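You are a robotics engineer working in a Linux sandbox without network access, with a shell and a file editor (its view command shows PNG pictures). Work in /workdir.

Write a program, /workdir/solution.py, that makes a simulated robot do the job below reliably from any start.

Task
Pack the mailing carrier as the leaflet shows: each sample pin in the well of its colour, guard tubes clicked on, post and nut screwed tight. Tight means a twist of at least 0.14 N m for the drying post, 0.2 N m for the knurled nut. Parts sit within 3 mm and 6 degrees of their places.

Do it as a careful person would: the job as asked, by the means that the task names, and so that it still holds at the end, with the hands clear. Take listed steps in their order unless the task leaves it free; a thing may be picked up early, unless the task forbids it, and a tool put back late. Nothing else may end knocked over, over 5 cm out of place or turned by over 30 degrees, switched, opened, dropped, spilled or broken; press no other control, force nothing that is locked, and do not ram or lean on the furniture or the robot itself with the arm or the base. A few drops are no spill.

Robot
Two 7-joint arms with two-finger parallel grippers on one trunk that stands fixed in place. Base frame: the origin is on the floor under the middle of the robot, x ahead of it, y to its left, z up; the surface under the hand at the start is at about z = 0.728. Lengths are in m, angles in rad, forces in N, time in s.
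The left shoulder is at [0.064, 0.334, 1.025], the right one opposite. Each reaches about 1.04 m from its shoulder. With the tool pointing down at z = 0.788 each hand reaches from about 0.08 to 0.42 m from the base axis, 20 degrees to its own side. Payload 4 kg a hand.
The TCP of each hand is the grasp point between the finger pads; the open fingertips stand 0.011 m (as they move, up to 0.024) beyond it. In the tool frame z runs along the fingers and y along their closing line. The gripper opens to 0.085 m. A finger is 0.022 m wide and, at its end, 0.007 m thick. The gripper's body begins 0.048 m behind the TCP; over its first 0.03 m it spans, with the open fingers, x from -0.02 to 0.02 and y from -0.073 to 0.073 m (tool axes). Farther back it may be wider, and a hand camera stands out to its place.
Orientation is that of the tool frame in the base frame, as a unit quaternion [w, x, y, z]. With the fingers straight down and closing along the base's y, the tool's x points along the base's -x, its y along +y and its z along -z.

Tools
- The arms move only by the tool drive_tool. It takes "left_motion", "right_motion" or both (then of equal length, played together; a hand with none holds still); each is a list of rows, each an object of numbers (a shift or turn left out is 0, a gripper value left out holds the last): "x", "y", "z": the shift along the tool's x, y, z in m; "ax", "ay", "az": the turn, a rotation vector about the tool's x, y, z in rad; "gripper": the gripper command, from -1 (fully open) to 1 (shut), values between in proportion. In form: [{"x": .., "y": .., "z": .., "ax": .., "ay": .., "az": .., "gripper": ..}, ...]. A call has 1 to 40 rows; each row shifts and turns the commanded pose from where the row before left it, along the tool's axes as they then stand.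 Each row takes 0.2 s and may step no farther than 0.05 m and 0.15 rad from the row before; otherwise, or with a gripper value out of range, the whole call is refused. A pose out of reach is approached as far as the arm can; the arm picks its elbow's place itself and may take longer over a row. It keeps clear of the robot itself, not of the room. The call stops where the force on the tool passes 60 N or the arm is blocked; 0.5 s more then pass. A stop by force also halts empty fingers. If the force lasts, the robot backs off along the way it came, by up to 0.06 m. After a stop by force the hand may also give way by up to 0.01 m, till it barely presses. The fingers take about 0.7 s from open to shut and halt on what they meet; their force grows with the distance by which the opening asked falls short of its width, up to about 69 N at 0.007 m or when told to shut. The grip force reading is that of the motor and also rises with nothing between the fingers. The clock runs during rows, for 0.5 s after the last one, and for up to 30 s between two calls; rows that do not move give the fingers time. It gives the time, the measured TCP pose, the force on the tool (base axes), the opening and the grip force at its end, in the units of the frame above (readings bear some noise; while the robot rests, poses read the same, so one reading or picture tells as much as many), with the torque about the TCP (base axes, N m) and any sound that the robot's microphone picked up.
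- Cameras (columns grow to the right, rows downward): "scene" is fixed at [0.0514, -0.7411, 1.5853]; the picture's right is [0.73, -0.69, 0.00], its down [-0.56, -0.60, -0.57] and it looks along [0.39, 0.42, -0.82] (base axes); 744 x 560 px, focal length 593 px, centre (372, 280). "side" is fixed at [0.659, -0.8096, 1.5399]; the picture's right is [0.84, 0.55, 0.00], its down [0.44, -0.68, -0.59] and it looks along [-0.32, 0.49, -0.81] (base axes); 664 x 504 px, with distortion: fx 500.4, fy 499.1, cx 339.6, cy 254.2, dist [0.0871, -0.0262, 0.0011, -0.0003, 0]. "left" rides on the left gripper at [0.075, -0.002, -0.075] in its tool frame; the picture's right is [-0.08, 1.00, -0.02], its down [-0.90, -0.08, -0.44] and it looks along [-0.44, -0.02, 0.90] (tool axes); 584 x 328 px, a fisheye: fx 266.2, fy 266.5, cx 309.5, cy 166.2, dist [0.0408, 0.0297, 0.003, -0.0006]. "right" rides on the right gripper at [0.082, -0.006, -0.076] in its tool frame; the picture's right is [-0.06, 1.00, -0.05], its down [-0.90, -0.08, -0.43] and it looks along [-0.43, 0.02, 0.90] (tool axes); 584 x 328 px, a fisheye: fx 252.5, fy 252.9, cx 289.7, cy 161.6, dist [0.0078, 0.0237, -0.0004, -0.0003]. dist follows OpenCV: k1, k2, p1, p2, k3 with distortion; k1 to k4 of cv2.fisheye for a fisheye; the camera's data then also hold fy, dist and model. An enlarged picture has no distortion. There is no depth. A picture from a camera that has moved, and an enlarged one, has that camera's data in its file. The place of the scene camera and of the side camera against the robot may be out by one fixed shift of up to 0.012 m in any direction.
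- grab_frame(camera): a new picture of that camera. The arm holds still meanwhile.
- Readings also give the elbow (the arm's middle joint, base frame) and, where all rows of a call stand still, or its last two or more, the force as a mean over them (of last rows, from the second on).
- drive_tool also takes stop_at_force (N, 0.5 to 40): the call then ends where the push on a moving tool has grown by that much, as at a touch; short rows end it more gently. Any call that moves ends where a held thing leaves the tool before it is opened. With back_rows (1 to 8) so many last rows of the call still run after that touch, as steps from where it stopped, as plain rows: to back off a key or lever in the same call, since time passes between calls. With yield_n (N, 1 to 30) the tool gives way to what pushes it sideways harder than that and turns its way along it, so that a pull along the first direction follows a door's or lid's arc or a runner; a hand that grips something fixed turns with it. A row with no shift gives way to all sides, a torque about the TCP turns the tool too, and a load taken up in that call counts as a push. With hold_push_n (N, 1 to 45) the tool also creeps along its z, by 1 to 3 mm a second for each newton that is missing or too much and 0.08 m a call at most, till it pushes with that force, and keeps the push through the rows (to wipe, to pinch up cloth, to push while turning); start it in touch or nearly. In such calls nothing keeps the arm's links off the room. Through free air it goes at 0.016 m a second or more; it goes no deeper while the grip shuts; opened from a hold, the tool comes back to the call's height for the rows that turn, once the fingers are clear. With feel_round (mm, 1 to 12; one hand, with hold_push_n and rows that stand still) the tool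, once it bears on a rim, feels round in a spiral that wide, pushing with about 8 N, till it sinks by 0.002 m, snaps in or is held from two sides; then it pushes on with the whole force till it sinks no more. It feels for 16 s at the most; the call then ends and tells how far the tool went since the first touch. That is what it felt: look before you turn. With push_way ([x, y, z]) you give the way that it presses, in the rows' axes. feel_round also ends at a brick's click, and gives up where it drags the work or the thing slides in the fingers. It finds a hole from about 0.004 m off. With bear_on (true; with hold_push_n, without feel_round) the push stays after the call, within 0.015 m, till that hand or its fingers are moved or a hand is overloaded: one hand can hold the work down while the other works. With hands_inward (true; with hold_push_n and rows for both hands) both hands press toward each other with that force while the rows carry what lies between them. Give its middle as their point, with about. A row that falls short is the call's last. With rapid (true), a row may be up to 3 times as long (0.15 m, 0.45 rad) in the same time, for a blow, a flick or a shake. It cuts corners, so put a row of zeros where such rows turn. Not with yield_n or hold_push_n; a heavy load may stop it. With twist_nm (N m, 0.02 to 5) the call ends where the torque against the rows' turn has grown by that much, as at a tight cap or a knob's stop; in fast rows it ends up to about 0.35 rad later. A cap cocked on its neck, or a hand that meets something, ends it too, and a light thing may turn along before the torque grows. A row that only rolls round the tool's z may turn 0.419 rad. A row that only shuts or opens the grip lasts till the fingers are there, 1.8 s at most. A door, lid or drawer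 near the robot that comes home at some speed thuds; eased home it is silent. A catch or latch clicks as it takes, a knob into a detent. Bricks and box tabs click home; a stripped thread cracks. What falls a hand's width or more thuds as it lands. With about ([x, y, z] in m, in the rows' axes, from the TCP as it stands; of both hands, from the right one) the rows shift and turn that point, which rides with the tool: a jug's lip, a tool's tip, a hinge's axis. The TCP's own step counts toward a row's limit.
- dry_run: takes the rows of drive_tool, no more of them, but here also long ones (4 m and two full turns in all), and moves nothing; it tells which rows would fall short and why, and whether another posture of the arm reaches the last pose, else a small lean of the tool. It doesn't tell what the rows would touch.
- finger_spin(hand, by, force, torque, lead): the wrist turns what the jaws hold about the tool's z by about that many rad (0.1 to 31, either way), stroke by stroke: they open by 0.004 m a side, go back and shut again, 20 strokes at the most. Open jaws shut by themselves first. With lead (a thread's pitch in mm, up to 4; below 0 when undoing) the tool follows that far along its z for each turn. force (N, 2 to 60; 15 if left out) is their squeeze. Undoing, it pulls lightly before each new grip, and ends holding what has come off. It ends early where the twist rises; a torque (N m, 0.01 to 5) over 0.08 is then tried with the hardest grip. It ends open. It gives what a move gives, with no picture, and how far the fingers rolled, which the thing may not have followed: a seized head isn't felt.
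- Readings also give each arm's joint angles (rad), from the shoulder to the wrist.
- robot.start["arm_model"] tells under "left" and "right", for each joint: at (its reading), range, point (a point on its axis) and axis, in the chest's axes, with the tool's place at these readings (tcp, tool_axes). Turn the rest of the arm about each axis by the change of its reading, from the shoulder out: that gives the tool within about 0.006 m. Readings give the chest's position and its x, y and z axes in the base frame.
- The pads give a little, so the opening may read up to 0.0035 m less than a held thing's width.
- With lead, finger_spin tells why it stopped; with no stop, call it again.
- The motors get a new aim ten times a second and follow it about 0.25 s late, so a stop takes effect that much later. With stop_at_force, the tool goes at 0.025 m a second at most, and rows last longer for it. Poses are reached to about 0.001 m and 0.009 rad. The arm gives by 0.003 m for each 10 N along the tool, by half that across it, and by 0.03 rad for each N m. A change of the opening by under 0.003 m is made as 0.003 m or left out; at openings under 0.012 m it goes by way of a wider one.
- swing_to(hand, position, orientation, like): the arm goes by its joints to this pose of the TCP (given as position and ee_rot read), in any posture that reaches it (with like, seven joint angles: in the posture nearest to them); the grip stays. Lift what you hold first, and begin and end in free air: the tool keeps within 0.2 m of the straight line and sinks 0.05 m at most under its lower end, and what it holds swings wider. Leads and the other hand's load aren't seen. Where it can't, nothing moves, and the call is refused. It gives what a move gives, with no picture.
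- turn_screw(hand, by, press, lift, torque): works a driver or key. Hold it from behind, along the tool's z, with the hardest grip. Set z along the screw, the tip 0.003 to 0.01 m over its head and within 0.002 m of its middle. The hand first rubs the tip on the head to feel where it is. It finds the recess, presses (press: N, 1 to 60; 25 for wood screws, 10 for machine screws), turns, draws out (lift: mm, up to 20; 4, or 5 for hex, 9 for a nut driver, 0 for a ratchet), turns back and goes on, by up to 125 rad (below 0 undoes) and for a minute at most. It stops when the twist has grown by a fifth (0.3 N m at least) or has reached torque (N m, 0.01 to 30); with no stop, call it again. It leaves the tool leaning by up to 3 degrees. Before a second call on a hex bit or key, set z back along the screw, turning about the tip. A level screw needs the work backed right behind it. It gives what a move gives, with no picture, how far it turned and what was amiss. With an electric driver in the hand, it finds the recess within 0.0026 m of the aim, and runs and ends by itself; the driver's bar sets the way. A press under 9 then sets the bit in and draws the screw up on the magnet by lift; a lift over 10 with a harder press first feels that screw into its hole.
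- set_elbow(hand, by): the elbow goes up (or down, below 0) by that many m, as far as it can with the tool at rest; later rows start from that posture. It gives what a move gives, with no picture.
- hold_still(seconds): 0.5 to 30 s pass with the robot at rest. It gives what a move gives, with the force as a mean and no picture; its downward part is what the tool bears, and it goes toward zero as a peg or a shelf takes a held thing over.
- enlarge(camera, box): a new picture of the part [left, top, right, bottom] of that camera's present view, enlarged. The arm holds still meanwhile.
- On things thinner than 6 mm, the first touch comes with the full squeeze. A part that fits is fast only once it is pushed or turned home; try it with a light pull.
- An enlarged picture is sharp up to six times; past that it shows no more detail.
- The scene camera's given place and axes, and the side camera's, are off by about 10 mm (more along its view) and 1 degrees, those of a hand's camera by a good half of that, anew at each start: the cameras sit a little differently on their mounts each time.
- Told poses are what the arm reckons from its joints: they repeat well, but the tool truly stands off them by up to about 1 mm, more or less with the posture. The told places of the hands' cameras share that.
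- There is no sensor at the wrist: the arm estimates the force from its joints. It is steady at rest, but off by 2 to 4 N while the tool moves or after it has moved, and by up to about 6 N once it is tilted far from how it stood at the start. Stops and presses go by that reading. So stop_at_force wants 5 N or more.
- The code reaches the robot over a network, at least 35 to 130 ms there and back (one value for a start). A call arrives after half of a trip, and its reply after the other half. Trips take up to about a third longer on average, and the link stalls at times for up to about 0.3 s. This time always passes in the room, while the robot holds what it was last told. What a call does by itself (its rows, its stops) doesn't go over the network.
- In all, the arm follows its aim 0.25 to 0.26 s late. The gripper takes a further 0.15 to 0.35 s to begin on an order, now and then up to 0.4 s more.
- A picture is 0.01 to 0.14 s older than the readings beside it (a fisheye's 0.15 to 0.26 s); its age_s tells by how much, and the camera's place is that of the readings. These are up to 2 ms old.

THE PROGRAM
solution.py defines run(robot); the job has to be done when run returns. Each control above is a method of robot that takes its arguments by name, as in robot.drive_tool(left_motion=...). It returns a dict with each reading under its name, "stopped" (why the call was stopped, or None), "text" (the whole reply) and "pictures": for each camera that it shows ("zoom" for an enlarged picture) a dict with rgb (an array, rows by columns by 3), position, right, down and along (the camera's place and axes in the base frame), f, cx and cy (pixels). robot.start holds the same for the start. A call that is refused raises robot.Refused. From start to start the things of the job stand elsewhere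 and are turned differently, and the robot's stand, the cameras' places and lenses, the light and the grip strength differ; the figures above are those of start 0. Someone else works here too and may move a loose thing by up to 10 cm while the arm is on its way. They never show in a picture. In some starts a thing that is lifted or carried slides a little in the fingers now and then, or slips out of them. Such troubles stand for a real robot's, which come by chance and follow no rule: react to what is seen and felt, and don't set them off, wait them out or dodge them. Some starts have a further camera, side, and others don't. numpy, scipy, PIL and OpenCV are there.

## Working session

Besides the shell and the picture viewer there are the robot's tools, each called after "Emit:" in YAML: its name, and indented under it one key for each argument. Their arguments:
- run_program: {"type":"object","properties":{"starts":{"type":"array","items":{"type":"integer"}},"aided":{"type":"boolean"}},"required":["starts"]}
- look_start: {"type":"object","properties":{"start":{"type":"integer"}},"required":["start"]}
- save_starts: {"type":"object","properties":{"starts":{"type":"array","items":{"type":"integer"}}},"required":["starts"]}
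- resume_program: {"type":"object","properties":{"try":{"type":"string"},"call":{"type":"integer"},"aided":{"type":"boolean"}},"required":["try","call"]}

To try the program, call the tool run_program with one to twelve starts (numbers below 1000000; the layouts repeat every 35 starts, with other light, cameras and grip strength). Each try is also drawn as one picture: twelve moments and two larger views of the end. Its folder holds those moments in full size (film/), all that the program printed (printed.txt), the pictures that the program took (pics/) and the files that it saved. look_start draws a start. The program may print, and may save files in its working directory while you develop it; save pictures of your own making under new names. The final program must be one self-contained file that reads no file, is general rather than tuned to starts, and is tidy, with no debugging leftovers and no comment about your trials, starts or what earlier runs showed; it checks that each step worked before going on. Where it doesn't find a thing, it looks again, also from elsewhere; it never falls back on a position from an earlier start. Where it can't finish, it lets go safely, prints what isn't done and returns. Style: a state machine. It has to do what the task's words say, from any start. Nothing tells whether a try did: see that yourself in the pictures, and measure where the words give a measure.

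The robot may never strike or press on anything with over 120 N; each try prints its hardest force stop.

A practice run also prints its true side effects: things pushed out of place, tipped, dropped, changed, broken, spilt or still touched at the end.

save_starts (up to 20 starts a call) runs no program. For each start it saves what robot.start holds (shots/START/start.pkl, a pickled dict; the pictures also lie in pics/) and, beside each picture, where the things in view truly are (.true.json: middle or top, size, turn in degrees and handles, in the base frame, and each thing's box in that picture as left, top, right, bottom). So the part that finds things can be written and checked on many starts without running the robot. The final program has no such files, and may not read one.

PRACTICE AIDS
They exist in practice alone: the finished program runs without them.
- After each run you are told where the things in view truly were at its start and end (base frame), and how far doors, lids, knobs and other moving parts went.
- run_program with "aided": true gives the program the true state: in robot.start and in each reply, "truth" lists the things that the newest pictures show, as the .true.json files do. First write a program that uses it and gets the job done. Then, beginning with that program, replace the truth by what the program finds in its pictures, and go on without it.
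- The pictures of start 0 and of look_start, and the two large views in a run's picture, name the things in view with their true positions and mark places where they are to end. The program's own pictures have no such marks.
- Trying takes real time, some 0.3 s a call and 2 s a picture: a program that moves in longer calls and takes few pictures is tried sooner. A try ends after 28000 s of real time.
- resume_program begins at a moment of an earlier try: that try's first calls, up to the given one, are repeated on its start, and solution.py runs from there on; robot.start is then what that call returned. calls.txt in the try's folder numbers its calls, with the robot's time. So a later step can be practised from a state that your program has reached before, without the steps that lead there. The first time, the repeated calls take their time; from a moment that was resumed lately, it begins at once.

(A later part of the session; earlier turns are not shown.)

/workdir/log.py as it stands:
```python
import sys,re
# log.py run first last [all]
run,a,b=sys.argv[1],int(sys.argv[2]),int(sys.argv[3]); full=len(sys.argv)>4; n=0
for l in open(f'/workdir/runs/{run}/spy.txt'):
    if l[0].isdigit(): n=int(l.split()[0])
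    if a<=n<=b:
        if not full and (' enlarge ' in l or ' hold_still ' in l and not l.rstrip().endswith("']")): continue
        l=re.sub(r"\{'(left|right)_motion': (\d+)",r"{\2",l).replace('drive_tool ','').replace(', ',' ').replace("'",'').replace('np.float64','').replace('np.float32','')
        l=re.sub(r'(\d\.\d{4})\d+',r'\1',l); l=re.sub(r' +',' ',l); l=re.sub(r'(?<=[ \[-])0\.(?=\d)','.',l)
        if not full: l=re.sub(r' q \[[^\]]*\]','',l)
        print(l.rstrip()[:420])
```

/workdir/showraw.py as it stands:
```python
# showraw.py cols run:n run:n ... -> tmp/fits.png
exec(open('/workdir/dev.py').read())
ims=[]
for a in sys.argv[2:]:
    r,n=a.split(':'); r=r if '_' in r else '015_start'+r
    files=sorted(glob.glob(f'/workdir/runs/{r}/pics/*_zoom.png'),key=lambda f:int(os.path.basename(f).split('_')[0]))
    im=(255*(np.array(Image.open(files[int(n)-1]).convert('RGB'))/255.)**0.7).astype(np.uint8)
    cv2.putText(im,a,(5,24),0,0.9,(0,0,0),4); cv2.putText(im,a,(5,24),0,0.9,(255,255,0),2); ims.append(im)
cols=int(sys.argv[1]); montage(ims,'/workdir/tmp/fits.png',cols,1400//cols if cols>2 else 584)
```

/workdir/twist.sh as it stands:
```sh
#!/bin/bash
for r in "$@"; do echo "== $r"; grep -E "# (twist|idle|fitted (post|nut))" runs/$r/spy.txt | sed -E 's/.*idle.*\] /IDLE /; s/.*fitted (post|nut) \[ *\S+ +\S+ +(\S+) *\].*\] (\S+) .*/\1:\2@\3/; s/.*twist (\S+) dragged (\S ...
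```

Emit:
run_program:
  starts: [108,117,118,119,120,121,122,123,124,125,126,127]

```text
start 108: the program ran to its end; ended at 2094 s after 1242 calls; force stops 0; side effects: none; picture: runs/027_start108/film.png
truly, at the start (base frame, m): carrier base middle [0.595, 0.076, 0.74], turned -52.0 degrees; red sample pin middle [0.608, 0.242, 0.746], turned -144.0 degrees; yellow sample pin middle [0.393, 0.247, 0.746], turned -71.0 degrees; green sample pin middle [0.313, 0.078, 0.746], turned 130.0 degrees; blue sample pin middle [0.413, -0.013, 0.746], turned 123.0 degrees; orange sample pin middle [0.483, -0.096, 0.746], turned 54.0 degrees; purple sample pin middle [0.634, 0.187, 0.746], turned -37.0 degrees; carrier cover middle [0.765, -0.039, 0.772], turned -60.0 degrees; sealing washer middle [0.508, -0.055, 0.727], turned 143.0 degrees; guard tube middle [0.859, -0.108, 0.734], turned 87.0 degrees; guard tube middle [0.504, -0.019, 0.734], turned -82.0 degrees; guard tube middle [0.701, -0.173, 0.739], turned 32.0 degrees; guard tube middle [0.748, 0.071, 0.734], turned 1.0 degrees; guard tube middle [0.468, 0.034, 0.734], turned -26.0 degrees; guard tube middle [0.7, 0.141, 0.734], turned 140.0 degrees; drying post middle [0.519, 0.218, 0.796], turned 0.0 degrees
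truly, at the end (base frame, m): carrier base middle [0.616, 0.07, 0.74], turned -94.0 degrees; red sample pin middle [0.576, 0.097, 0.768], turned 55.0 degrees; yellow sample pin middle [0.572, 0.049, 0.768], turned -112.0 degrees; green sample pin middle [0.612, 0.022, 0.768], turned 109.0 degrees; blue sample pin middle [0.655, 0.043, 0.768], turned 142.0 degrees; orange sample pin middle [0.658, 0.091, 0.768], turned 92.0 degrees; purple sample pin middle [0.619, 0.118, 0.768], turned -19.0 degrees; carrier cover middle [0.616, 0.069, 0.788], turned -85.0 degrees; sealing washer middle [0.615, 0.07, 0.842], turned 177.0 degrees; guard tube middle [0.576, 0.097, 0.783], turned -77.0 degrees; guard tube middle [0.612, 0.022, 0.783], turned 77.0 degrees; guard tube middle [0.572, 0.049, 0.783], turned 156.0 degrees; guard tube middle [0.619, 0.118, 0.783], turned -83.0 degrees; guard tube middle [0.658, 0.091, 0.783], turned 132.0 degrees; guard tube middle [0.655, 0.043, 0.783], turned 177.0 degrees; drying post middle [0.616, 0.07, 0.801], turned 136.0 degrees
take: [347] the tube has shifted
the carrier is packed
sim 2093.7 calls 1242 real 4020 {'drive_tool': 2060, 'hold_still': 340, 'enlarge': 419, 'set_elbow': 21} cpu 502

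start 117: the program ran to its end; ended at 2078 s after 1240 calls; force stops 0; side effects: none; picture: runs/027_start117/film.png
truly, at the start (base frame, m): carrier base middle [0.567, -0.066, 0.754], turned -4.0 degrees; red sample pin middle [0.431, 0.222, 0.76], turned 66.0 degrees; yellow sample pin middle [0.69, 0.139, 0.76], turned -51.0 degrees; green sample pin middle [0.431, -0.016, 0.76], turned 66.0 degrees; blue sample pin middle [0.387, -0.025, 0.76], turned -11.0 degrees; orange sample pin middle [0.365, 0.144, 0.76], turned -1.0 degrees; purple sample pin middle [0.581, -0.172, 0.76], turned 12.0 degrees; carrier cover middle [0.575, -0.289, 0.784], turned -95.0 degrees; sealing washer middle [0.604, 0.22, 0.742], turned -134.0 degrees; guard tube middle [0.371, -0.074, 0.749], turned -15.0 degrees; guard tube middle [0.443, -0.372, 0.759], turned 134.0 degrees; guard tube middle [0.669, -0.303, 0.749], turned -110.0 degrees; guard tube middle [0.337, -0.168, 0.749], turned -101.0 degrees; guard tube middle [0.399, -0.171, 0.759], turned 148.0 degrees; guard tube middle [0.46, -0.112, 0.749], turned -112.0 degrees; drying post middle [0.625, 0.148, 0.807], turned -113.0 degrees
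truly, at the end (base frame, m): carrier base middle [0.571, -0.068, 0.754], turned -5.0 degrees; red sample pin middle [0.545, -0.104, 0.781], turned -77.0 degrees; yellow sample pin middle [0.59, -0.109, 0.781], turned -53.0 degrees; green sample pin middle [0.616, -0.073, 0.781], turned 64.0 degrees; blue sample pin middle [0.597, -0.032, 0.781], turned 8.0 degrees; orange sample pin middle [0.553, -0.028, 0.781], turned -23.0 degrees; purple sample pin middle [0.527, -0.064, 0.781], turned -49.0 degrees; carrier cover middle [0.571, -0.069, 0.799], turned -77.0 degrees; sealing washer middle [0.572, -0.068, 0.85], turned -95.0 degrees; guard tube middle [0.597, -0.032, 0.795], turned -156.0 degrees; guard tube middle [0.545, -0.104, 0.795], turned -141.0 degrees; guard tube middle [0.527, -0.064, 0.795], turned -127.0 degrees; guard tube middle [0.553, -0.028, 0.795], turned -102.0 degrees; guard tube middle [0.59, -0.109, 0.795], turned 22.0 degrees; guard tube middle [0.616, -0.073, 0.795], turned -73.0 degrees; drying post middle [0.571, -0.068, 0.812], turned -23.0 degrees
the carrier is packed
sim 2077.7 calls 1240 real 3938 {'drive_tool': 1879, 'set_elbow': 18, 'hold_still': 323, 'enlarge': 471} cpu 543

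start 118: the program ran to its end; ended at 2372 s after 1374 calls; force stops 0; side effects: none; picture: runs/027_start118/film.png
truly, at the start (base frame, m): carrier base middle [0.633, 0.05, 0.756], turned 137.0 degrees; red sample pin middle [0.678, 0.208, 0.763], turned 84.0 degrees; yellow sample pin middle [0.515, 0.28, 0.763], turned -7.0 degrees; green sample pin middle [0.368, 0.148, 0.763], turned 82.0 degrees; blue sample pin middle [0.828, 0.109, 0.763], turned -30.0 degrees; orange sample pin middle [0.45, 0.011, 0.763], turned -176.0 degrees; purple sample pin middle [0.706, 0.166, 0.763], turned 30.0 degrees; carrier cover middle [0.812, -0.065, 0.788], turned -57.0 degrees; sealing washer middle [0.423, 0.051, 0.744], turned 24.0 degrees; guard tube middle [0.533, 0.006, 0.751], turned 57.0 degrees; guard tube middle [0.884, -0.15, 0.751], turned 178.0 degrees; guard tube middle [0.518, -0.087, 0.751], turned 143.0 degrees; guard tube middle [0.57, -0.116, 0.751], turned -35.0 degrees; guard tube middle [0.682, -0.203, 0.761], turned -90.0 degrees; guard tube middle [0.704, -0.304, 0.751], turned 177.0 degrees; drying post middle [0.622, 0.257, 0.812], turned 160.0 degrees
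truly, at the end (base frame, m): carrier base middle [0.633, 0.05, 0.756], turned 136.0 degrees; red sample pin middle [0.679, 0.064, 0.784], turned 44.0 degrees; yellow sample pin middle [0.645, 0.096, 0.784], turned 58.0 degrees; green sample pin middle [0.599, 0.083, 0.784], turned 120.0 degrees; blue sample pin middle [0.588, 0.037, 0.784], turned -50.0 degrees; orange sample pin middle [0.622, 0.004, 0.784], turned -116.0 degrees; purple sample pin middle [0.668, 0.018, 0.784], turned 49.0 degrees; carrier cover middle [0.634, 0.05, 0.804], turned -17.0 degrees; sealing washer middle [0.634, 0.05, 0.857], turned 3.0 degrees; guard tube middle [0.645, 0.096, 0.799], turned 117.0 degrees; guard tube middle [0.588, 0.037, 0.799], turned 121.0 degrees; guard tube middle [0.668, 0.018, 0.799], turned -98.0 degrees; guard tube middle [0.679, 0.064, 0.799], turned -153.0 degrees; guard tube middle [0.622, 0.004, 0.799], turned 171.0 degrees; guard tube middle [0.599, 0.083, 0.799], turned -64.0 degrees; drying post middle [0.633, 0.05, 0.817], turned -19.0 degrees
carry: [535] stopped in row 8 (right hand): the held thing left the tool; the commanded pose is now the measured one
the carrier is packed
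sim 2372.3 calls 1374 real 4348 {'drive_tool': 1896, 'set_elbow': 16, 'hold_still': 359, 'enlarge': 624} cpu 643

start 119: the program ran to its end; ended at 2128 s after 1267 calls; force stops 0; side effects: none; picture: runs/027_start119/film.png
truly, at the start (base frame, m): carrier base middle [0.59, -0.058, 0.744], turned -104.0 degrees; red sample pin middle [0.435, 0.244, 0.75], turned 73.0 degrees; yellow sample pin middle [0.379, -0.081, 0.75], turned -160.0 degrees; green sample pin middle [0.471, -0.027, 0.75], turned -136.0 degrees; blue sample pin middle [0.576, 0.242, 0.75], turned 27.0 degrees; orange sample pin middle [0.49, 0.12, 0.756], turned 136.0 degrees; purple sample pin middle [0.495, 0.261, 0.75], turned -20.0 degrees; carrier cover middle [0.575, -0.217, 0.775], turned 10.0 degrees; sealing washer middle [0.36, 0.144, 0.732], turned -40.0 degrees; guard tube middle [0.398, -0.284, 0.749], turned -47.0 degrees; guard tube middle [0.561, -0.352, 0.739], turned 148.0 degrees; guard tube middle [0.31, -0.173, 0.739], turned 34.0 degrees; guard tube middle [0.327, -0.062, 0.739], turned -178.0 degrees; guard tube middle [0.384, 0.055, 0.739], turned 14.0 degrees; guard tube middle [0.324, -0.277, 0.739], turned -12.0 degrees; drying post middle [0.618, 0.167, 0.799], turned 135.0 degrees
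truly, at the end (base frame, m): carrier base middle [0.592, -0.057, 0.744], turned -108.0 degrees; red sample pin middle [0.561, -0.022, 0.772], turned 101.0 degrees; yellow sample pin middle [0.546, -0.066, 0.772], turned 176.0 degrees; green sample pin middle [0.578, -0.101, 0.772], turned -80.0 degrees; blue sample pin middle [0.622, -0.092, 0.772], turned 3.0 degrees; orange sample pin middle [0.637, -0.047, 0.772], turned 91.0 degrees; purple sample pin middle [0.606, -0.013, 0.772], turned -63.0 degrees; carrier cover middle [0.592, -0.057, 0.791], turned 25.0 degrees; sealing washer middle [0.592, -0.057, 0.843], turned -24.0 degrees; guard tube middle [0.622, -0.092, 0.786], turned -133.0 degrees; guard tube middle [0.546, -0.066, 0.786], turned -67.0 degrees; guard tube middle [0.606, -0.013, 0.786], turned -26.0 degrees; guard tube middle [0.637, -0.047, 0.786], turned 34.0 degrees; guard tube middle [0.561, -0.022, 0.786], turned 22.0 degrees; guard tube middle [0.578, -0.101, 0.786], turned 165.0 degrees; drying post middle [0.592, -0.057, 0.804], turned -97.0 degrees
carry: [337] stopped in row 10 (left hand): the held thing left the tool; the commanded pose is now the measured one
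carry: [520] stopped in row 19 (right hand): the held thing left the tool; the commanded pose is now the measured one
approach: [656] the arm did not get to its goal
take: [674] the tube has shifted
the carrier is packed
sim 2128.0 calls 1267 real 3981 {'drive_tool': 1966, 'hold_still': 345, 'enlarge': 447, 'set_elbow': 22, 'swing_to': 6} cpu 477

start 120: the program ran to its end; ended at 1928 s after 1215 calls; force stops 0; side effects: none; picture: runs/027_start120/film.png
truly, at the start (base frame, m): carrier base middle [0.601, -0.049, 0.747], turned -59.0 degrees; red sample pin middle [0.529, 0.24, 0.753], turned -141.0 degrees; yellow sample pin middle [0.688, 0.063, 0.753], turned -118.0 degrees; green sample pin middle [0.491, -0.064, 0.753], turned -65.0 degrees; blue sample pin middle [0.348, 0.084, 0.753], turned -99.0 degrees; orange sample pin middle [0.41, 0.165, 0.753], turned -28.0 degrees; purple sample pin middle [0.562, 0.278, 0.753], turned 97.0 degrees; carrier cover middle [0.793, -0.138, 0.778], turned -54.0 degrees; sealing washer middle [0.388, 0.117, 0.734], turned -45.0 degrees; guard tube middle [0.516, -0.235, 0.741], turned -14.0 degrees; guard tube middle [0.694, -0.421, 0.741], turned -158.0 degrees; guard tube middle [0.494, -0.187, 0.741], turned 0.0 degrees; guard tube middle [0.771, 0.011, 0.741], turned 20.0 degrees; guard tube middle [0.64, -0.359, 0.741], turned -37.0 degrees; guard tube middle [0.801, -0.31, 0.746], turned 19.0 degrees; drying post middle [0.556, 0.101, 0.802], turned -14.0 degrees
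truly, at the end (base frame, m): carrier base middle [0.601, -0.048, 0.747], turned -59.0 degrees; red sample pin middle [0.554, -0.05, 0.775], turned 119.0 degrees; yellow sample pin middle [0.578, -0.09, 0.775], turned -118.0 degrees; green sample pin middle [0.626, -0.089, 0.775], turned -6.0 degrees; blue sample pin middle [0.649, -0.047, 0.775], turned -140.0 degrees; orange sample pin middle [0.624, -0.007, 0.775], turned -129.0 degrees; purple sample pin middle [0.576, -0.008, 0.775], turned 117.0 degrees; carrier cover middle [0.602, -0.048, 0.794], turned -44.0 degrees; sealing washer middle [0.602, -0.049, 0.848], turned -65.0 degrees; guard tube middle [0.649, -0.047, 0.79], turned -74.0 degrees; guard tube middle [0.624, -0.007, 0.79], turned -127.0 degrees; guard tube middle [0.626, -0.089, 0.79], turned -81.0 degrees; guard tube middle [0.576, -0.008, 0.79], turned -64.0 degrees; guard tube middle [0.578, -0.09, 0.79], turned -118.0 degrees; guard tube middle [0.554, -0.05, 0.79], turned -29.0 degrees; drying post middle [0.601, -0.048, 0.808], turned -42.0 degrees
take: [450] the fingers met something
take: [539] the fingers met something
the carrier is packed
sim 1927.9 calls 1215 real 3628 {'drive_tool': 1743, 'hold_still': 328, 'enlarge': 439, 'set_elbow': 21} cpu 428

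start 121: the program ran to its end; ended at 2127 s after 1280 calls; force stops 0; side effects: none; picture: runs/027_start121/film.png
truly, at the start (base frame, m): carrier base middle [0.589, 0.135, 0.743], turned -46.0 degrees; red sample pin middle [0.453, 0.073, 0.749], turned -70.0 degrees; yellow sample pin middle [0.429, -0.041, 0.749], turned 158.0 degrees; green sample pin middle [0.271, 0.144, 0.749], turned -175.0 degrees; blue sample pin middle [0.486, 0.03, 0.749], turned -73.0 degrees; orange sample pin middle [0.539, -0.002, 0.749], turned -45.0 degrees; purple sample pin middle [0.577, 0.294, 0.749], turned -108.0 degrees; carrier cover middle [0.733, -0.007, 0.774], turned -55.0 degrees; sealing washer middle [0.366, 0.056, 0.73], turned 135.0 degrees; guard tube middle [0.395, 0.032, 0.738], turned 5.0 degrees; guard tube middle [0.786, -0.133, 0.738], turned 13.0 degrees; guard tube middle [0.602, -0.211, 0.738], turned 92.0 degrees; guard tube middle [0.499, -0.134, 0.738], turned -161.0 degrees; guard tube middle [0.732, 0.114, 0.738], turned 20.0 degrees; guard tube middle [0.712, -0.255, 0.738], turned -153.0 degrees; drying post middle [0.497, 0.279, 0.797], turned -84.0 degrees
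truly, at the end (base frame, m): carrier base middle [0.601, 0.132, 0.743], turned -80.0 degrees; red sample pin middle [0.557, 0.148, 0.77], turned -103.0 degrees; yellow sample pin middle [0.566, 0.102, 0.77], turned 123.0 degrees; green sample pin middle [0.609, 0.087, 0.77], turned -133.0 degrees; blue sample pin middle [0.645, 0.117, 0.77], turned -106.0 degrees; orange sample pin middle [0.636, 0.162, 0.77], turned -19.0 degrees; purple sample pin middle [0.593, 0.178, 0.77], turned -102.0 degrees; carrier cover middle [0.601, 0.133, 0.789], turned -50.0 degrees; sealing washer middle [0.602, 0.132, 0.842], turned 107.0 degrees; guard tube middle [0.593, 0.178, 0.785], turned -102.0 degrees; guard tube middle [0.566, 0.102, 0.785], turned -141.0 degrees; guard tube middle [0.609, 0.087, 0.785], turned -144.0 degrees; guard tube middle [0.645, 0.117, 0.785], turned -116.0 degrees; guard tube middle [0.557, 0.148, 0.785], turned -143.0 degrees; guard tube middle [0.636, 0.162, 0.785], turned -178.0 degrees; drying post middle [0.601, 0.132, 0.803], turned 103.0 degrees
take: [607] the tube has shifted
carry: [912] stopped in row 7 (left hand): the held thing left the tool; the commanded pose is now the measured one
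the carrier is packed
sim 2126.6 calls 1280 real 4135 {'drive_tool': 2109, 'hold_still': 372, 'enlarge': 478, 'set_elbow': 20} cpu 489

start 122: the program ran to its end; ended at 1709 s after 1142 calls; force stops 0; side effects: none; picture: runs/027_start122/film.png
truly, at the start (base frame, m): carrier base middle [0.599, -0.005, 0.737], turned 27.0 degrees; red sample pin middle [0.338, 0.102, 0.744], turned -11.0 degrees; yellow sample pin middle [0.519, 0.328, 0.744], turned 89.0 degrees; green sample pin middle [0.415, 0.308, 0.744], turned -177.0 degrees; blue sample pin middle [0.531, 0.139, 0.744], turned 99.0 degrees; orange sample pin middle [0.345, 0.294, 0.744], turned -25.0 degrees; purple sample pin middle [0.674, 0.245, 0.744], turned -36.0 degrees; carrier cover middle [0.629, -0.191, 0.768], turned -91.0 degrees; sealing washer middle [0.384, 0.039, 0.725], turned -91.0 degrees; guard tube middle [0.353, -0.29, 0.732], turned 127.0 degrees; guard tube middle [0.369, -0.188, 0.732], turned 118.0 degrees; guard tube middle [0.489, -0.018, 0.732], turned -50.0 degrees; guard tube middle [0.415, 0.017, 0.732], turned 14.0 degrees; guard tube middle [0.461, 0.06, 0.732], turned -20.0 degrees; guard tube middle [0.469, -0.231, 0.741], turned -129.0 degrees; drying post middle [0.6, 0.247, 0.792], turned 125.0 degrees
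truly, at the end (base frame, m): carrier base middle [0.6, -0.004, 0.737], turned 26.0 degrees; red sample pin middle [0.597, -0.05, 0.765], turned -13.0 degrees; yellow sample pin middle [0.639, -0.03, 0.765], turned 106.0 degrees; green sample pin middle [0.642, 0.016, 0.765], turned 62.0 degrees; blue sample pin middle [0.604, 0.042, 0.765], turned -123.0 degrees; orange sample pin middle [0.562, 0.022, 0.765], turned -47.0 degrees; purple sample pin middle [0.559, -0.024, 0.765], turned 2.0 degrees; carrier cover middle [0.601, -0.004, 0.784], turned -72.0 degrees; sealing washer middle [0.601, -0.004, 0.836], turned -75.0 degrees; guard tube middle [0.597, -0.05, 0.779], turned -174.0 degrees; guard tube middle [0.559, -0.024, 0.779], turned -103.0 degrees; guard tube middle [0.642, 0.016, 0.779], turned 170.0 degrees; guard tube middle [0.562, 0.022, 0.779], turned -147.0 degrees; guard tube middle [0.639, -0.03, 0.779], turned -122.0 degrees; guard tube middle [0.604, 0.042, 0.779], turned 127.0 degrees; drying post middle [0.6, -0.004, 0.797], turned -79.0 degrees
take: [153] the fingers met something
the carrier is packed
sim 1709.3 calls 1142 real 3236 {'drive_tool': 1703, 'hold_still': 324, 'enlarge': 410, 'set_elbow': 15} cpu 287

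start 123: the program ran to its end; ended at 2100 s after 1299 calls; force stops 0; side effects: none; picture: runs/027_start123/film.png
truly, at the start (base frame, m): carrier base middle [0.629, 0.042, 0.748], turned 48.0 degrees; red sample pin middle [0.512, 0.319, 0.755], turned 118.0 degrees; yellow sample pin middle [0.644, 0.234, 0.755], turned 73.0 degrees; green sample pin middle [0.678, 0.2, 0.755], turned -14.0 degrees; blue sample pin middle [0.584, 0.156, 0.755], turned 78.0 degrees; orange sample pin middle [0.475, 0.008, 0.755], turned 117.0 degrees; purple sample pin middle [0.549, -0.163, 0.755], turned -30.0 degrees; carrier cover middle [0.817, -0.016, 0.78], turned -42.0 degrees; sealing washer middle [0.339, 0.048, 0.736], turned -56.0 degrees; guard tube middle [0.724, 0.14, 0.743], turned 155.0 degrees; guard tube middle [0.865, -0.145, 0.743], turned -64.0 degrees; guard tube middle [0.58, -0.095, 0.743], turned 79.0 degrees; guard tube middle [0.659, -0.053, 0.743], turned 148.0 degrees; guard tube middle [0.521, -0.107, 0.743], turned -54.0 degrees; guard tube middle [0.74, -0.261, 0.752], turned 149.0 degrees; drying post middle [0.53, 0.231, 0.803], turned 175.0 degrees
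truly, at the end (base frame, m): carrier base middle [0.631, 0.04, 0.748], turned 45.0 degrees; red sample pin middle [0.644, -0.004, 0.776], turned 75.0 degrees; yellow sample pin middle [0.676, 0.029, 0.776], turned 11.0 degrees; green sample pin middle [0.664, 0.074, 0.776], turned 4.0 degrees; blue sample pin middle [0.619, 0.085, 0.776], turned 176.0 degrees; orange sample pin middle [0.586, 0.052, 0.776], turned 174.0 degrees; purple sample pin middle [0.598, 0.008, 0.776], turned -72.0 degrees; carrier cover middle [0.632, 0.04, 0.795], turned -42.0 degrees; sealing washer middle [0.631, 0.04, 0.848], turned -97.0 degrees; guard tube middle [0.664, 0.074, 0.791], turned 173.0 degrees; guard tube middle [0.586, 0.052, 0.791], turned -126.0 degrees; guard tube middle [0.619, 0.085, 0.791], turned 157.0 degrees; guard tube middle [0.676, 0.029, 0.791], turned 168.0 degrees; guard tube middle [0.644, -0.004, 0.791], turned -97.0 degrees; guard tube middle [0.598, 0.008, 0.791], turned -137.0 degrees; drying post middle [0.631, 0.04, 0.809], turned 27.0 degrees
take: [284] the fingers met something
the carrier is packed
sim 2099.7 calls 1299 real 3942 {'drive_tool': 1761, 'hold_still': 320, 'enlarge': 579, 'set_elbow': 19} cpu 572

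start 124: the program ran to its end; ended at 2021 s after 1241 calls; force stops 0; side effects: none; picture: runs/027_start124/film.png
truly, at the start (base frame, m): carrier base middle [0.653, -0.005, 0.738], turned -85.0 degrees; red sample pin middle [0.613, 0.312, 0.744], turned 139.0 degrees; yellow sample pin middle [0.526, 0.305, 0.744], turned 90.0 degrees; green sample pin middle [0.423, 0.155, 0.744], turned -142.0 degrees; blue sample pin middle [0.375, 0.237, 0.744], turned 161.0 degrees; orange sample pin middle [0.424, -0.031, 0.744], turned 25.0 degrees; purple sample pin middle [0.62, 0.117, 0.744], turned -11.0 degrees; carrier cover middle [0.663, -0.245, 0.769], turned -80.0 degrees; sealing washer middle [0.403, 0.025, 0.726], turned -104.0 degrees; guard tube middle [0.453, -0.242, 0.743], turned -175.0 degrees; guard tube middle [0.497, -0.1, 0.743], turned 78.0 degrees; guard tube middle [0.503, -0.218, 0.743], turned -74.0 degrees; guard tube middle [0.383, -0.109, 0.733], turned 114.0 degrees; guard tube middle [0.41, -0.29, 0.733], turned -2.0 degrees; guard tube middle [0.455, 0.024, 0.733], turned 162.0 degrees; drying post middle [0.665, 0.239, 0.792], turned -8.0 degrees
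truly, at the end (base frame, m): carrier base middle [0.662, -0.001, 0.738], turned -111.0 degrees; red sample pin middle [0.633, 0.035, 0.765], turned 53.0 degrees; yellow sample pin middle [0.616, -0.008, 0.765], turned 84.0 degrees; green sample pin middle [0.645, -0.044, 0.765], turned -168.0 degrees; blue sample pin middle [0.691, -0.037, 0.765], turned 96.0 degrees; orange sample pin middle [0.707, 0.006, 0.765], turned 59.0 degrees; purple sample pin middle [0.678, 0.042, 0.765], turned 43.0 degrees; carrier cover middle [0.661, -0.001, 0.784], turned -65.0 degrees; sealing washer middle [0.662, -0.001, 0.837], turned 84.0 degrees; guard tube middle [0.633, 0.035, 0.78], turned 30.0 degrees; guard tube middle [0.616, -0.008, 0.78], turned 82.0 degrees; guard tube middle [0.707, 0.006, 0.78], turned -144.0 degrees; guard tube middle [0.645, -0.044, 0.78], turned 159.0 degrees; guard tube middle [0.678, 0.042, 0.78], turned 92.0 degrees; guard tube middle [0.691, -0.037, 0.78], turned 154.0 degrees; drying post middle [0.662, -0.001, 0.798], turned 37.0 degrees
carry: [526] the tube has left the fingers
carry: [959] stopped in row 5 (right hand): the held thing left the tool; the commanded pose is now the measured one
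the carrier is packed
sim 2020.7 calls 1241 real 3822 {'drive_tool': 1859, 'set_elbow': 24, 'hold_still': 322, 'enlarge': 464} cpu 461

start 125: the program ran to its end; ended at 2054 s after 1347 calls; force stops 0; side effects: none; picture: runs/027_start125/film.png
truly, at the start (base frame, m): carrier base middle [0.701, 0.038, 0.74], turned 127.0 degrees; red sample pin middle [0.564, -0.047, 0.747], turned 116.0 degrees; yellow sample pin middle [0.522, 0.283, 0.747], turned -113.0 degrees; green sample pin middle [0.373, 0.059, 0.747], turned 79.0 degrees; blue sample pin middle [0.675, 0.152, 0.747], turned 65.0 degrees; orange sample pin middle [0.494, -0.09, 0.747], turned 52.0 degrees; purple sample pin middle [0.444, -0.037, 0.747], turned 164.0 degrees; carrier cover middle [0.826, -0.088, 0.772], turned -44.0 degrees; sealing washer middle [0.597, -0.079, 0.728], turned -101.0 degrees; guard tube middle [0.896, -0.222, 0.735], turned 134.0 degrees; guard tube middle [0.64, -0.262, 0.735], turned -28.0 degrees; guard tube middle [0.933, -0.149, 0.735], turned -65.0 degrees; guard tube middle [0.525, -0.129, 0.735], turned 125.0 degrees; guard tube middle [0.481, 0.216, 0.735], turned 100.0 degrees; guard tube middle [0.635, -0.029, 0.735], turned 108.0 degrees; drying post middle [0.598, 0.184, 0.796], turned -55.0 degrees
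truly, at the end (base frame, m): carrier base middle [0.702, 0.039, 0.74], turned 126.0 degrees; red sample pin middle [0.749, 0.044, 0.768], turned 135.0 degrees; yellow sample pin middle [0.722, 0.082, 0.768], turned -133.0 degrees; green sample pin middle [0.675, 0.077, 0.768], turned 117.0 degrees; blue sample pin middle [0.656, 0.034, 0.768], turned 65.0 degrees; orange sample pin middle [0.683, -0.004, 0.768], turned 52.0 degrees; purple sample pin middle [0.73, 0.0, 0.768], turned -78.0 degrees; carrier cover middle [0.702, 0.038, 0.788], turned -15.0 degrees; sealing washer middle [0.702, 0.038, 0.841], turned -122.0 degrees; guard tube middle [0.675, 0.077, 0.783], turned -124.0 degrees; guard tube middle [0.683, -0.004, 0.783], turned -112.0 degrees; guard tube middle [0.656, 0.034, 0.783], turned -86.0 degrees; guard tube middle [0.73, 0.0, 0.783], turned 104.0 degrees; guard tube middle [0.722, 0.082, 0.783], turned -171.0 degrees; guard tube middle [0.749, 0.044, 0.783], turned -66.0 degrees; drying post middle [0.702, 0.039, 0.801], turned 100.0 degrees
take: [259] the pin has shifted
carry: [669] stopped in row 4 (left hand): the held thing left the tool; the commanded pose is now the measured one
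the carrier is packed
sim 2053.5 calls 1347 real 3859 {'drive_tool': 1995, 'hold_still': 343, 'enlarge': 475, 'set_elbow': 35} cpu 392

start 126: the program ran to its end; ended at 2024 s after 1198 calls; force stops 0; side effects: none; picture: runs/027_start126/film.png
truly, at the start (base frame, m): carrier base middle [0.599, -0.071, 0.736], turned -41.0 degrees; red sample pin middle [0.68, -0.152, 0.743], turned -20.0 degrees; yellow sample pin middle [0.471, -0.104, 0.743], turned 172.0 degrees; green sample pin middle [0.436, -0.16, 0.743], turned -112.0 degrees; blue sample pin middle [0.717, -0.207, 0.743], turned -86.0 degrees; orange sample pin middle [0.512, -0.268, 0.743], turned 116.0 degrees; purple sample pin middle [0.397, 0.1, 0.743], turned -122.0 degrees; carrier cover middle [0.863, -0.203, 0.767], turned -59.0 degrees; sealing washer middle [0.318, 0.051, 0.724], turned -8.0 degrees; guard tube middle [0.704, 0.019, 0.731], turned 119.0 degrees; guard tube middle [0.538, -0.195, 0.731], turned -177.0 degrees; guard tube middle [0.726, -0.29, 0.741], turned 70.0 degrees; guard tube middle [0.749, -0.156, 0.731], turned 128.0 degrees; guard tube middle [0.551, -0.228, 0.731], turned 0.0 degrees; guard tube middle [0.661, -0.352, 0.741], turned 179.0 degrees; drying post middle [0.531, 0.075, 0.789], turned -9.0 degrees
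truly, at the end (base frame, m): carrier base middle [0.6, -0.071, 0.736], turned -41.0 degrees; red sample pin middle [0.558, -0.086, 0.763], turned 20.0 degrees; yellow sample pin middle [0.592, -0.115, 0.763], turned 33.0 degrees; green sample pin middle [0.634, -0.1, 0.763], turned -91.0 degrees; blue sample pin middle [0.642, -0.056, 0.763], turned -86.0 degrees; orange sample pin middle [0.609, -0.027, 0.763], turned 116.0 degrees; purple sample pin middle [0.566, -0.042, 0.763], turned 158.0 degrees; carrier cover middle [0.6, -0.071, 0.782], turned -40.0 degrees; sealing washer middle [0.6, -0.071, 0.832], turned -49.0 degrees; guard tube middle [0.566, -0.042, 0.777], turned -143.0 degrees; guard tube middle [0.592, -0.115, 0.777], turned -80.0 degrees; guard tube middle [0.634, -0.1, 0.777], turned -25.0 degrees; guard tube middle [0.558, -0.086, 0.777], turned 141.0 degrees; guard tube middle [0.642, -0.056, 0.777], turned 121.0 degrees; guard tube middle [0.609, -0.027, 0.777], turned -140.0 degrees; drying post middle [0.6, -0.071, 0.794], turned 5.0 degrees
the carrier is packed
sim 2023.6 calls 1198 real 3835 {'drive_tool': 1982, 'hold_still': 367, 'enlarge': 425, 'set_elbow': 21} cpu 453

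start 127: the program ran to its end; ended at 2008 s after 1185 calls; force stops 0; side effects: none; picture: runs/027_start127/film.png
truly, at the start (base frame, m): carrier base middle [0.646, 0.119, 0.744], turned 102.0 degrees; red sample pin middle [0.463, -0.003, 0.75], turned -167.0 degrees; yellow sample pin middle [0.481, -0.124, 0.75], turned -117.0 degrees; green sample pin middle [0.56, 0.013, 0.75], turned 55.0 degrees; blue sample pin middle [0.274, 0.151, 0.75], turned -160.0 degrees; orange sample pin middle [0.455, -0.067, 0.75], turned 47.0 degrees; purple sample pin middle [0.584, 0.277, 0.75], turned -108.0 degrees; carrier cover middle [0.811, -0.059, 0.774], turned -166.0 degrees; sealing washer middle [0.418, -0.042, 0.731], turned -139.0 degrees; guard tube middle [0.578, -0.212, 0.739], turned 168.0 degrees; guard tube middle [0.516, -0.046, 0.739], turned -83.0 degrees; guard tube middle [0.714, -0.205, 0.749], turned -106.0 degrees; guard tube middle [0.407, 0.052, 0.739], turned 30.0 degrees; guard tube middle [0.631, -0.097, 0.749], turned 171.0 degrees; guard tube middle [0.496, 0.05, 0.739], turned -7.0 degrees; drying post middle [0.5, 0.246, 0.797], turned -63.0 degrees
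truly, at the end (base frame, m): carrier base middle [0.647, 0.12, 0.744], turned 97.0 degrees; red sample pin middle [0.689, 0.103, 0.771], turned -50.0 degrees; yellow sample pin middle [0.683, 0.148, 0.771], turned -161.0 degrees; green sample pin middle [0.641, 0.165, 0.771], turned 31.0 degrees; blue sample pin middle [0.605, 0.138, 0.771], turned -85.0 degrees; orange sample pin middle [0.612, 0.093, 0.771], turned 62.0 degrees; purple sample pin middle [0.653, 0.075, 0.771], turned -132.0 degrees; carrier cover middle [0.647, 0.121, 0.789], turned -146.0 degrees; sealing washer middle [0.648, 0.12, 0.84], turned -60.0 degrees; guard tube middle [0.641, 0.165, 0.785], turned -136.0 degrees; guard tube middle [0.683, 0.148, 0.785], turned 154.0 degrees; guard tube middle [0.605, 0.138, 0.785], turned -150.0 degrees; guard tube middle [0.653, 0.075, 0.785], turned -74.0 degrees; guard tube middle [0.612, 0.093, 0.785], turned 172.0 degrees; guard tube middle [0.689, 0.103, 0.785], turned -152.0 degrees; drying post middle [0.647, 0.12, 0.802], turned 58.0 degrees
the carrier is packed
sim 2007.6 calls 1185 real 3669 {'drive_tool': 1860, 'hold_still': 331, 'enlarge': 460, 'set_elbow': 12} cpu 422
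```

```bash
cd /workdir; for r in runs/027_start*; do echo -n "$r snaps $(grep -c 'heard: snap' $r/spy.txt) crack $(grep -c crack $r/spy.txt) | "; awk '/# twist/{a=b;b=c;c=$3"(d"int($5)",p"$9")"} /check\/let_go/{if(c!=""){printf "%s %s %s | ",a,b,c};a=b=c=""} END{print ""}' $r/spy.txt; done; for x in 120:450 120:539 122:153 123:284; do python3 log.py 027_start${x%:*} $((${x#*:}-8)) ${x#*:} | grep -E "plan|take r|fit take" | tail -4 | cut -c1-150; echo; done
```

```text
runs/027_start108 snaps 6 crack 0 | 0.08(d0,p14) 0.35(d8,p14) 0.36(d6,p23) | 0.08(d0,p41) 0.42(d0,p41) 0.42(d3,p41) | 
runs/027_start117 snaps 6 crack 0 | 0.07(d0,p14) 0.04(d0,p14) 0.53(d0,p14) | 0.31(d0,p14) 0.44(d0,p14) 0.55(d0,p14) | 
runs/027_start118 snaps 6 crack 0 | 0.29(d0,p14) 0.2(d0,p14) 0.5(d0,p14) | 0.38(d0,p14) 0.3(d0,p14) 0.5(d0,p14) | 
runs/027_start119 snaps 6 crack 0 | 0.09(d0,p14) 0.31(d0,p14) 0.34(d0,p14) | 0.17(d0,p14) 0.36(d1,p14) 0.53(d1,p14) | 
runs/027_start120 snaps 6 crack 0 | 0.03(d0,p14) 0.13(d0,p14) 0.47(d0,p14) | 0.29(d0,p14) 0.39(d0,p14) 0.43(d0,p14) | 
runs/027_start121 snaps 6 crack 0 | 0.07(d0,p14) 0.36(d4,p14) 0.34(d1,p23) | 0.24(d9,p17) 0.19(d0,p26) 0.42(d2,p21) | 
runs/027_start122 snaps 6 crack 0 | 0.02(d0,p14) 0.14(d0,p14) 0.4(d0,p14) | 0.1(d0,p8) 0.21(d0,p8) 0.12(d0,p8) | 
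runs/027_start123 snaps 6 crack 0 | 0.23(d0,p14) 0.17(d0,p14) 0.42(d2,p14) | 0.22(d0,p14) 0.36(d0,p14) 0.47(d0,p14) | 
runs/027_start124 snaps 6 crack 0 | 0.24(d5,p14) 0.38(d4,p23) 0.64(d2,p32) | 0.32(d0,p14) 0.34(d1,p14) 0.44(d3,p14) | 
runs/027_start125 snaps 6 crack 0 | 0.12(d0,p14) 0.06(d0,p14) 0.42(d0,p14) | 0.35(d0,p14) 0.32(d0,p14) 0.76(d0,p14) | 
runs/027_start126 snaps 6 crack 0 | 0.17(d0,p14) -0.07(d0,p14) 0.42(d0,p14) | 0.29(d0,p14) 0.42(d0,p14) 0.38(d0,p14) | 
runs/027_start127 snaps 6 crack 0 | 0.1(d0,p14) 0.02(d0,p14) 0.42(d3,p14) | 0.07(d0,p14) 0.25(d0,p14) 0.49(d0,p14) | 
 # plan tube None [ 641. -359. 740.] [ .79 -.61 0. ] right tilt -22 w 36 cost 2.0 15.4 to [.484 -.079 .755] cpu .07
447 608.3 take r {3} p [.6497 -.3653 .7863] F [-1.7 .1 .7] M [-.02 -.38 -.1] w .0356 .0
 # fit take pic 156 sup .94 shown 1.0 moved [-.05 .32 -.09] deg .04
450 611.5 take r {6 stop_at_force: 7} p [.6499 -.3654 .7645] F [-2.3 -1.8 1.7] M [.31 -.39 -.13] w .0356 .1 ["stopped in row 6 (right hand): the force

 # plan tube None [ 641. -359. 740.] [ .79 -.61 0. ] right tilt -22 w 36 cost 2.1 15.5 to [.484 -.079 .755] cpu .07
536 778.1 take r {3} p [.6496 -.3645 .7868] F [-.3 .0 1.0] M [.12 -.18 .08] w .0353 .2
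 # fit take pic 185 sup .94 shown 1.0 moved [-.46 -.07 -.39] deg .07
539 781.4 take r {7 stop_at_force: 7} p [.6498 -.3651 .7645] F [-1.1 -.3 1.5] M [.04 -.14 .02] w .0353 .1 ["stopped in row 7 (right hand): the force o

 # plan pin 1 [531. 138. 745.] [0. 0. 1.] left tilt -20 w 35 cost 2.2 3.0 to [.604 .047 .779] cpu .46
 # plan pin 1 [531. 139. 743.] [-0. -0. 1.] left tilt 0 w 35 cost 2.3 3.2 to [.601 .041 .777] cpu .24
 # fit take pic 63 sup .94 shown 1.0 moved [-.37 -.85 .05] deg .0

 # plan pin 1 [584. 156. 754.] [ 0. -0. 1.] left tilt 0 w 35 cost 1.6 2.5 to [.615 .086 .788] cpu .42
 # fit take pic 131 sup .93 shown 1.0 moved [ .26 -.14 -.06] deg .0
```

```bash
cd /workdir && grep -n -m3 "find_leaflet/map_from" runs/027_start117/spy.txt | cut -c1-150; python3 showraw.py 4 $(for s in 117 118 119 120 121 122 123 124 125 126 127 108; do echo 027_start$s:16; done)
```

```text
53:53 92.4 find_leaflet/map_from/look hold_still r {'seconds': 0.5} p [0.5584, -0.1705, 1.1698] F [0.6, -1.9, 1.3] M [0.28, 0.27, 0.19] w 0.0851 0.0 q
54:54 92.4 find_leaflet/map_from/look enlarge r {'box': [102, 0, 467, 294]} pic 16
55:55 93.6 find_leaflet/map_from drive_tool r {'right_motion': 3} p [0.4898, -0.1558, 1.1699] F [0.3, -0.6, 0.5] M [0.36, -0.01, 0.25] w 0.0851 0.2 q 
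```

View /workdir/tmp/fits.png

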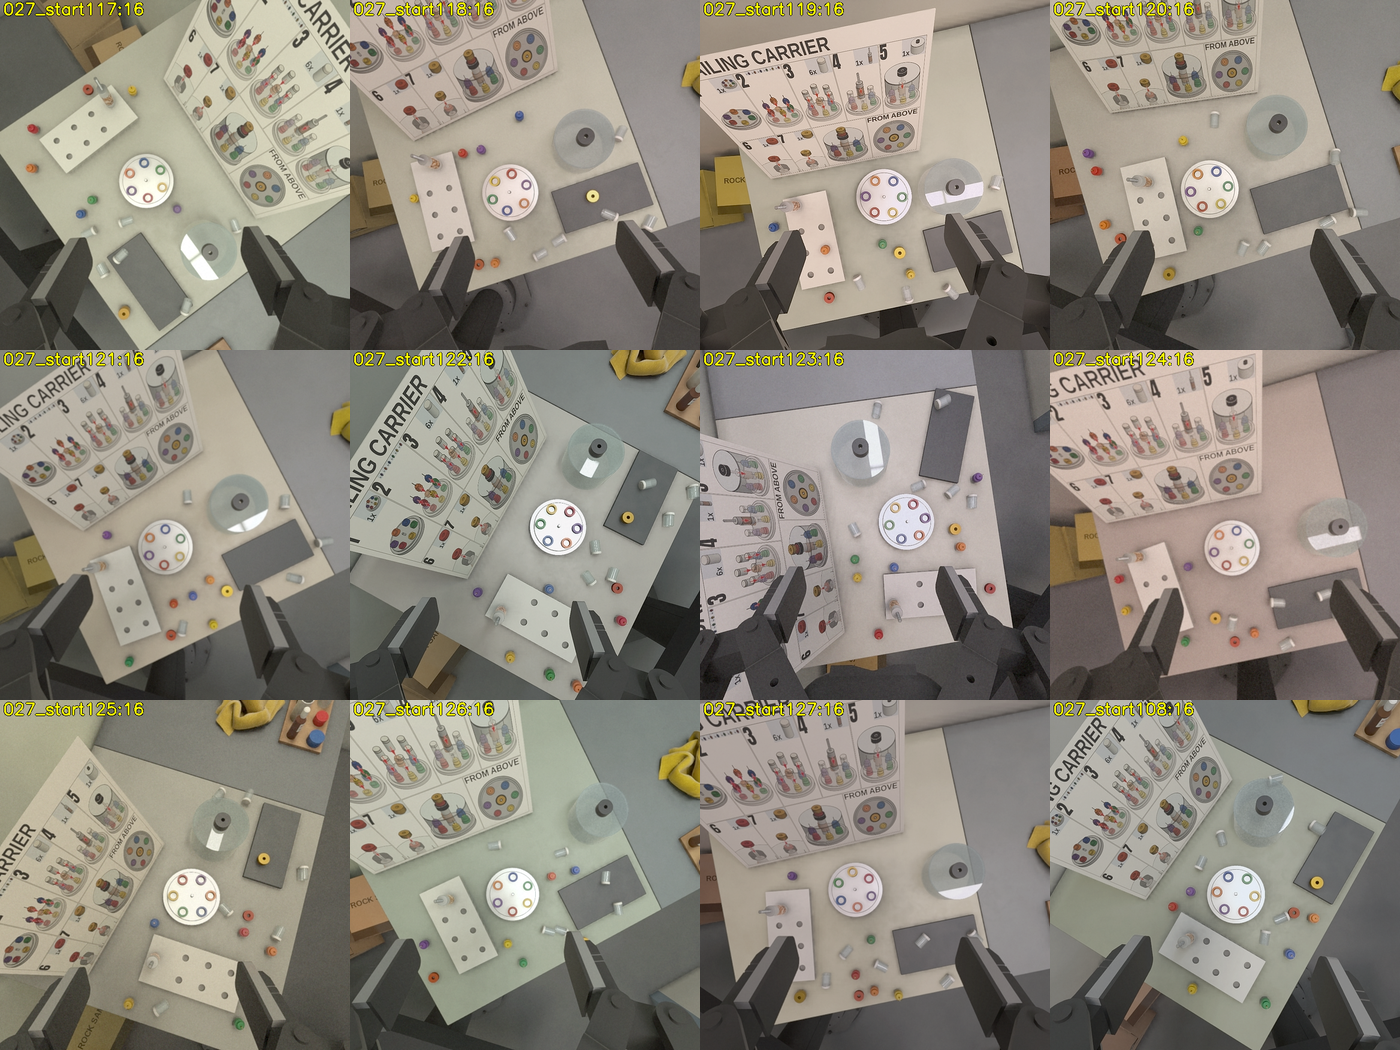

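```bash
cd /workdir && ./twist.sh 027_start{122,121,108} | sed -E 's/.* (n[0-9.-]+@[0-9-]+ n[0-9.-]+@[0-9-]+ IDLE)/\1/'; python3 log.py 027_start122 152 154 | cut -c1-260 | grep take;  python3 log.py 027_start123 284 285 | cut -c1-260 | grep take
```

```text
== 027_start122
n0.77@26 n0.46@26 IDLE 0.03 T0.0 T-0.09 T-0.02 T0.02 T0.01 T-0.06 T0.04 T0.03 T-0.13 T0.07 T-0.03 T-0.05 n0.@26 T-0.03(d0.04,p9) T-0.12(d0.0,p9) T-0.09(d0.02,p9) T-0.01(d0.02,p9) T0.0(d0.04,p9) T0.08(d0.09,p9) T0.0(d0.01,p9) T0.15(d0.02,p9) T0.21(d0.07,p9) T0.2(d0.05,p9) T0.29(d0.05,p9) T0.12(d0.05,p9) T0.24(d0.35,p9) n-0.14@26 T0.25(d0.12,p8) T0.13(d0.01,p8) T0.26(d0.06,p8) T0.21(d0.09,p8) n-0.16@26 T0.2(d0.6,p8) T0.1(d0.04,p8) T0.21(d0.01,p8) n-0.39@25 T0.12(d0.06,p8) n0.14@25 
== 027_start121
n0.77@7 n0.54@7 IDLE -0.09 T-0.07 T0.02 T0.21 T0.18 T0.21 T0.03 T0.1 T-0.03 T0.04 T0.14 T0.07 T0.11 T0.13 T0.08 n0.44@7 T0.01 T-0.02 T0.14 T0.12 T0.22 T0.02 T0.15(d0.5,p14) T0.17 T0.09(d0.53,p14) T0.35(d1.31,p14) T0.33(d4.2,p14) T0.17(d0.01,p23) T0.33(d0.01,p23) n-0.3@-0 T0.37(d3.23,p18) T-0.03(d0.1,p27) T0.34(d0.1,p27) n-0.31@-3 T0.35(d2.12,p22) T0.24(d0.04,p22) T0.31(d1.17,p22) n0.02@-7 T0.09(d0.8,p17) T0.24(d9.76,p17) T0.19(d0.09,p26) n-0.14@-17 T0.42(d2.02,p21) n0.46@-19 
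== 027_start108
n0.43@-9 n0.79@-9 IDLE -0.05 T0.05 T-0.05 T0.1 T0.05 T0.14 T0.05 T-0.08 T0.0 T-0.08 T0.02 T0.13 T-0.08 T0.2 T-0.16(d1.52,p14) n0.18@-11 T0.05(d7.29,p14) T-0.2(d4.32,p23) T-0.34(d1.82,p32) T0.09(d1.82,p32) T0.4(d3.61,p32) T0.08(d0.73,p41) T0.42(d0.47,p41) T0.42(d3.5,p41) n-0.3@-34 
 # fit take pic 63 sup .94 shown 1.0 moved [-.37 -.85 .05] deg .0
153 246.5 take l {6 stop_at_force: 7} p [.5315 .1377 .7592] F [.8 .2 2.0] M [-.03 .24 .04] w .0351 .1 ["stopped in row 6 (left hand): the force on the tool changed by as much as was asked; the commanded pose now lies on the rows line as far along as the tool g
284 519.0 take l {7 stop_at_force: 7} p [.5846 .1553 .7705] F [2.9 -.6 2.4] M [.24 .35 .07] w .0352 .0 ["stopped in row 7 (left hand): the force on the tool changed by as much as was asked; the commanded pose now lies on the rows line as far along as the tool 
```

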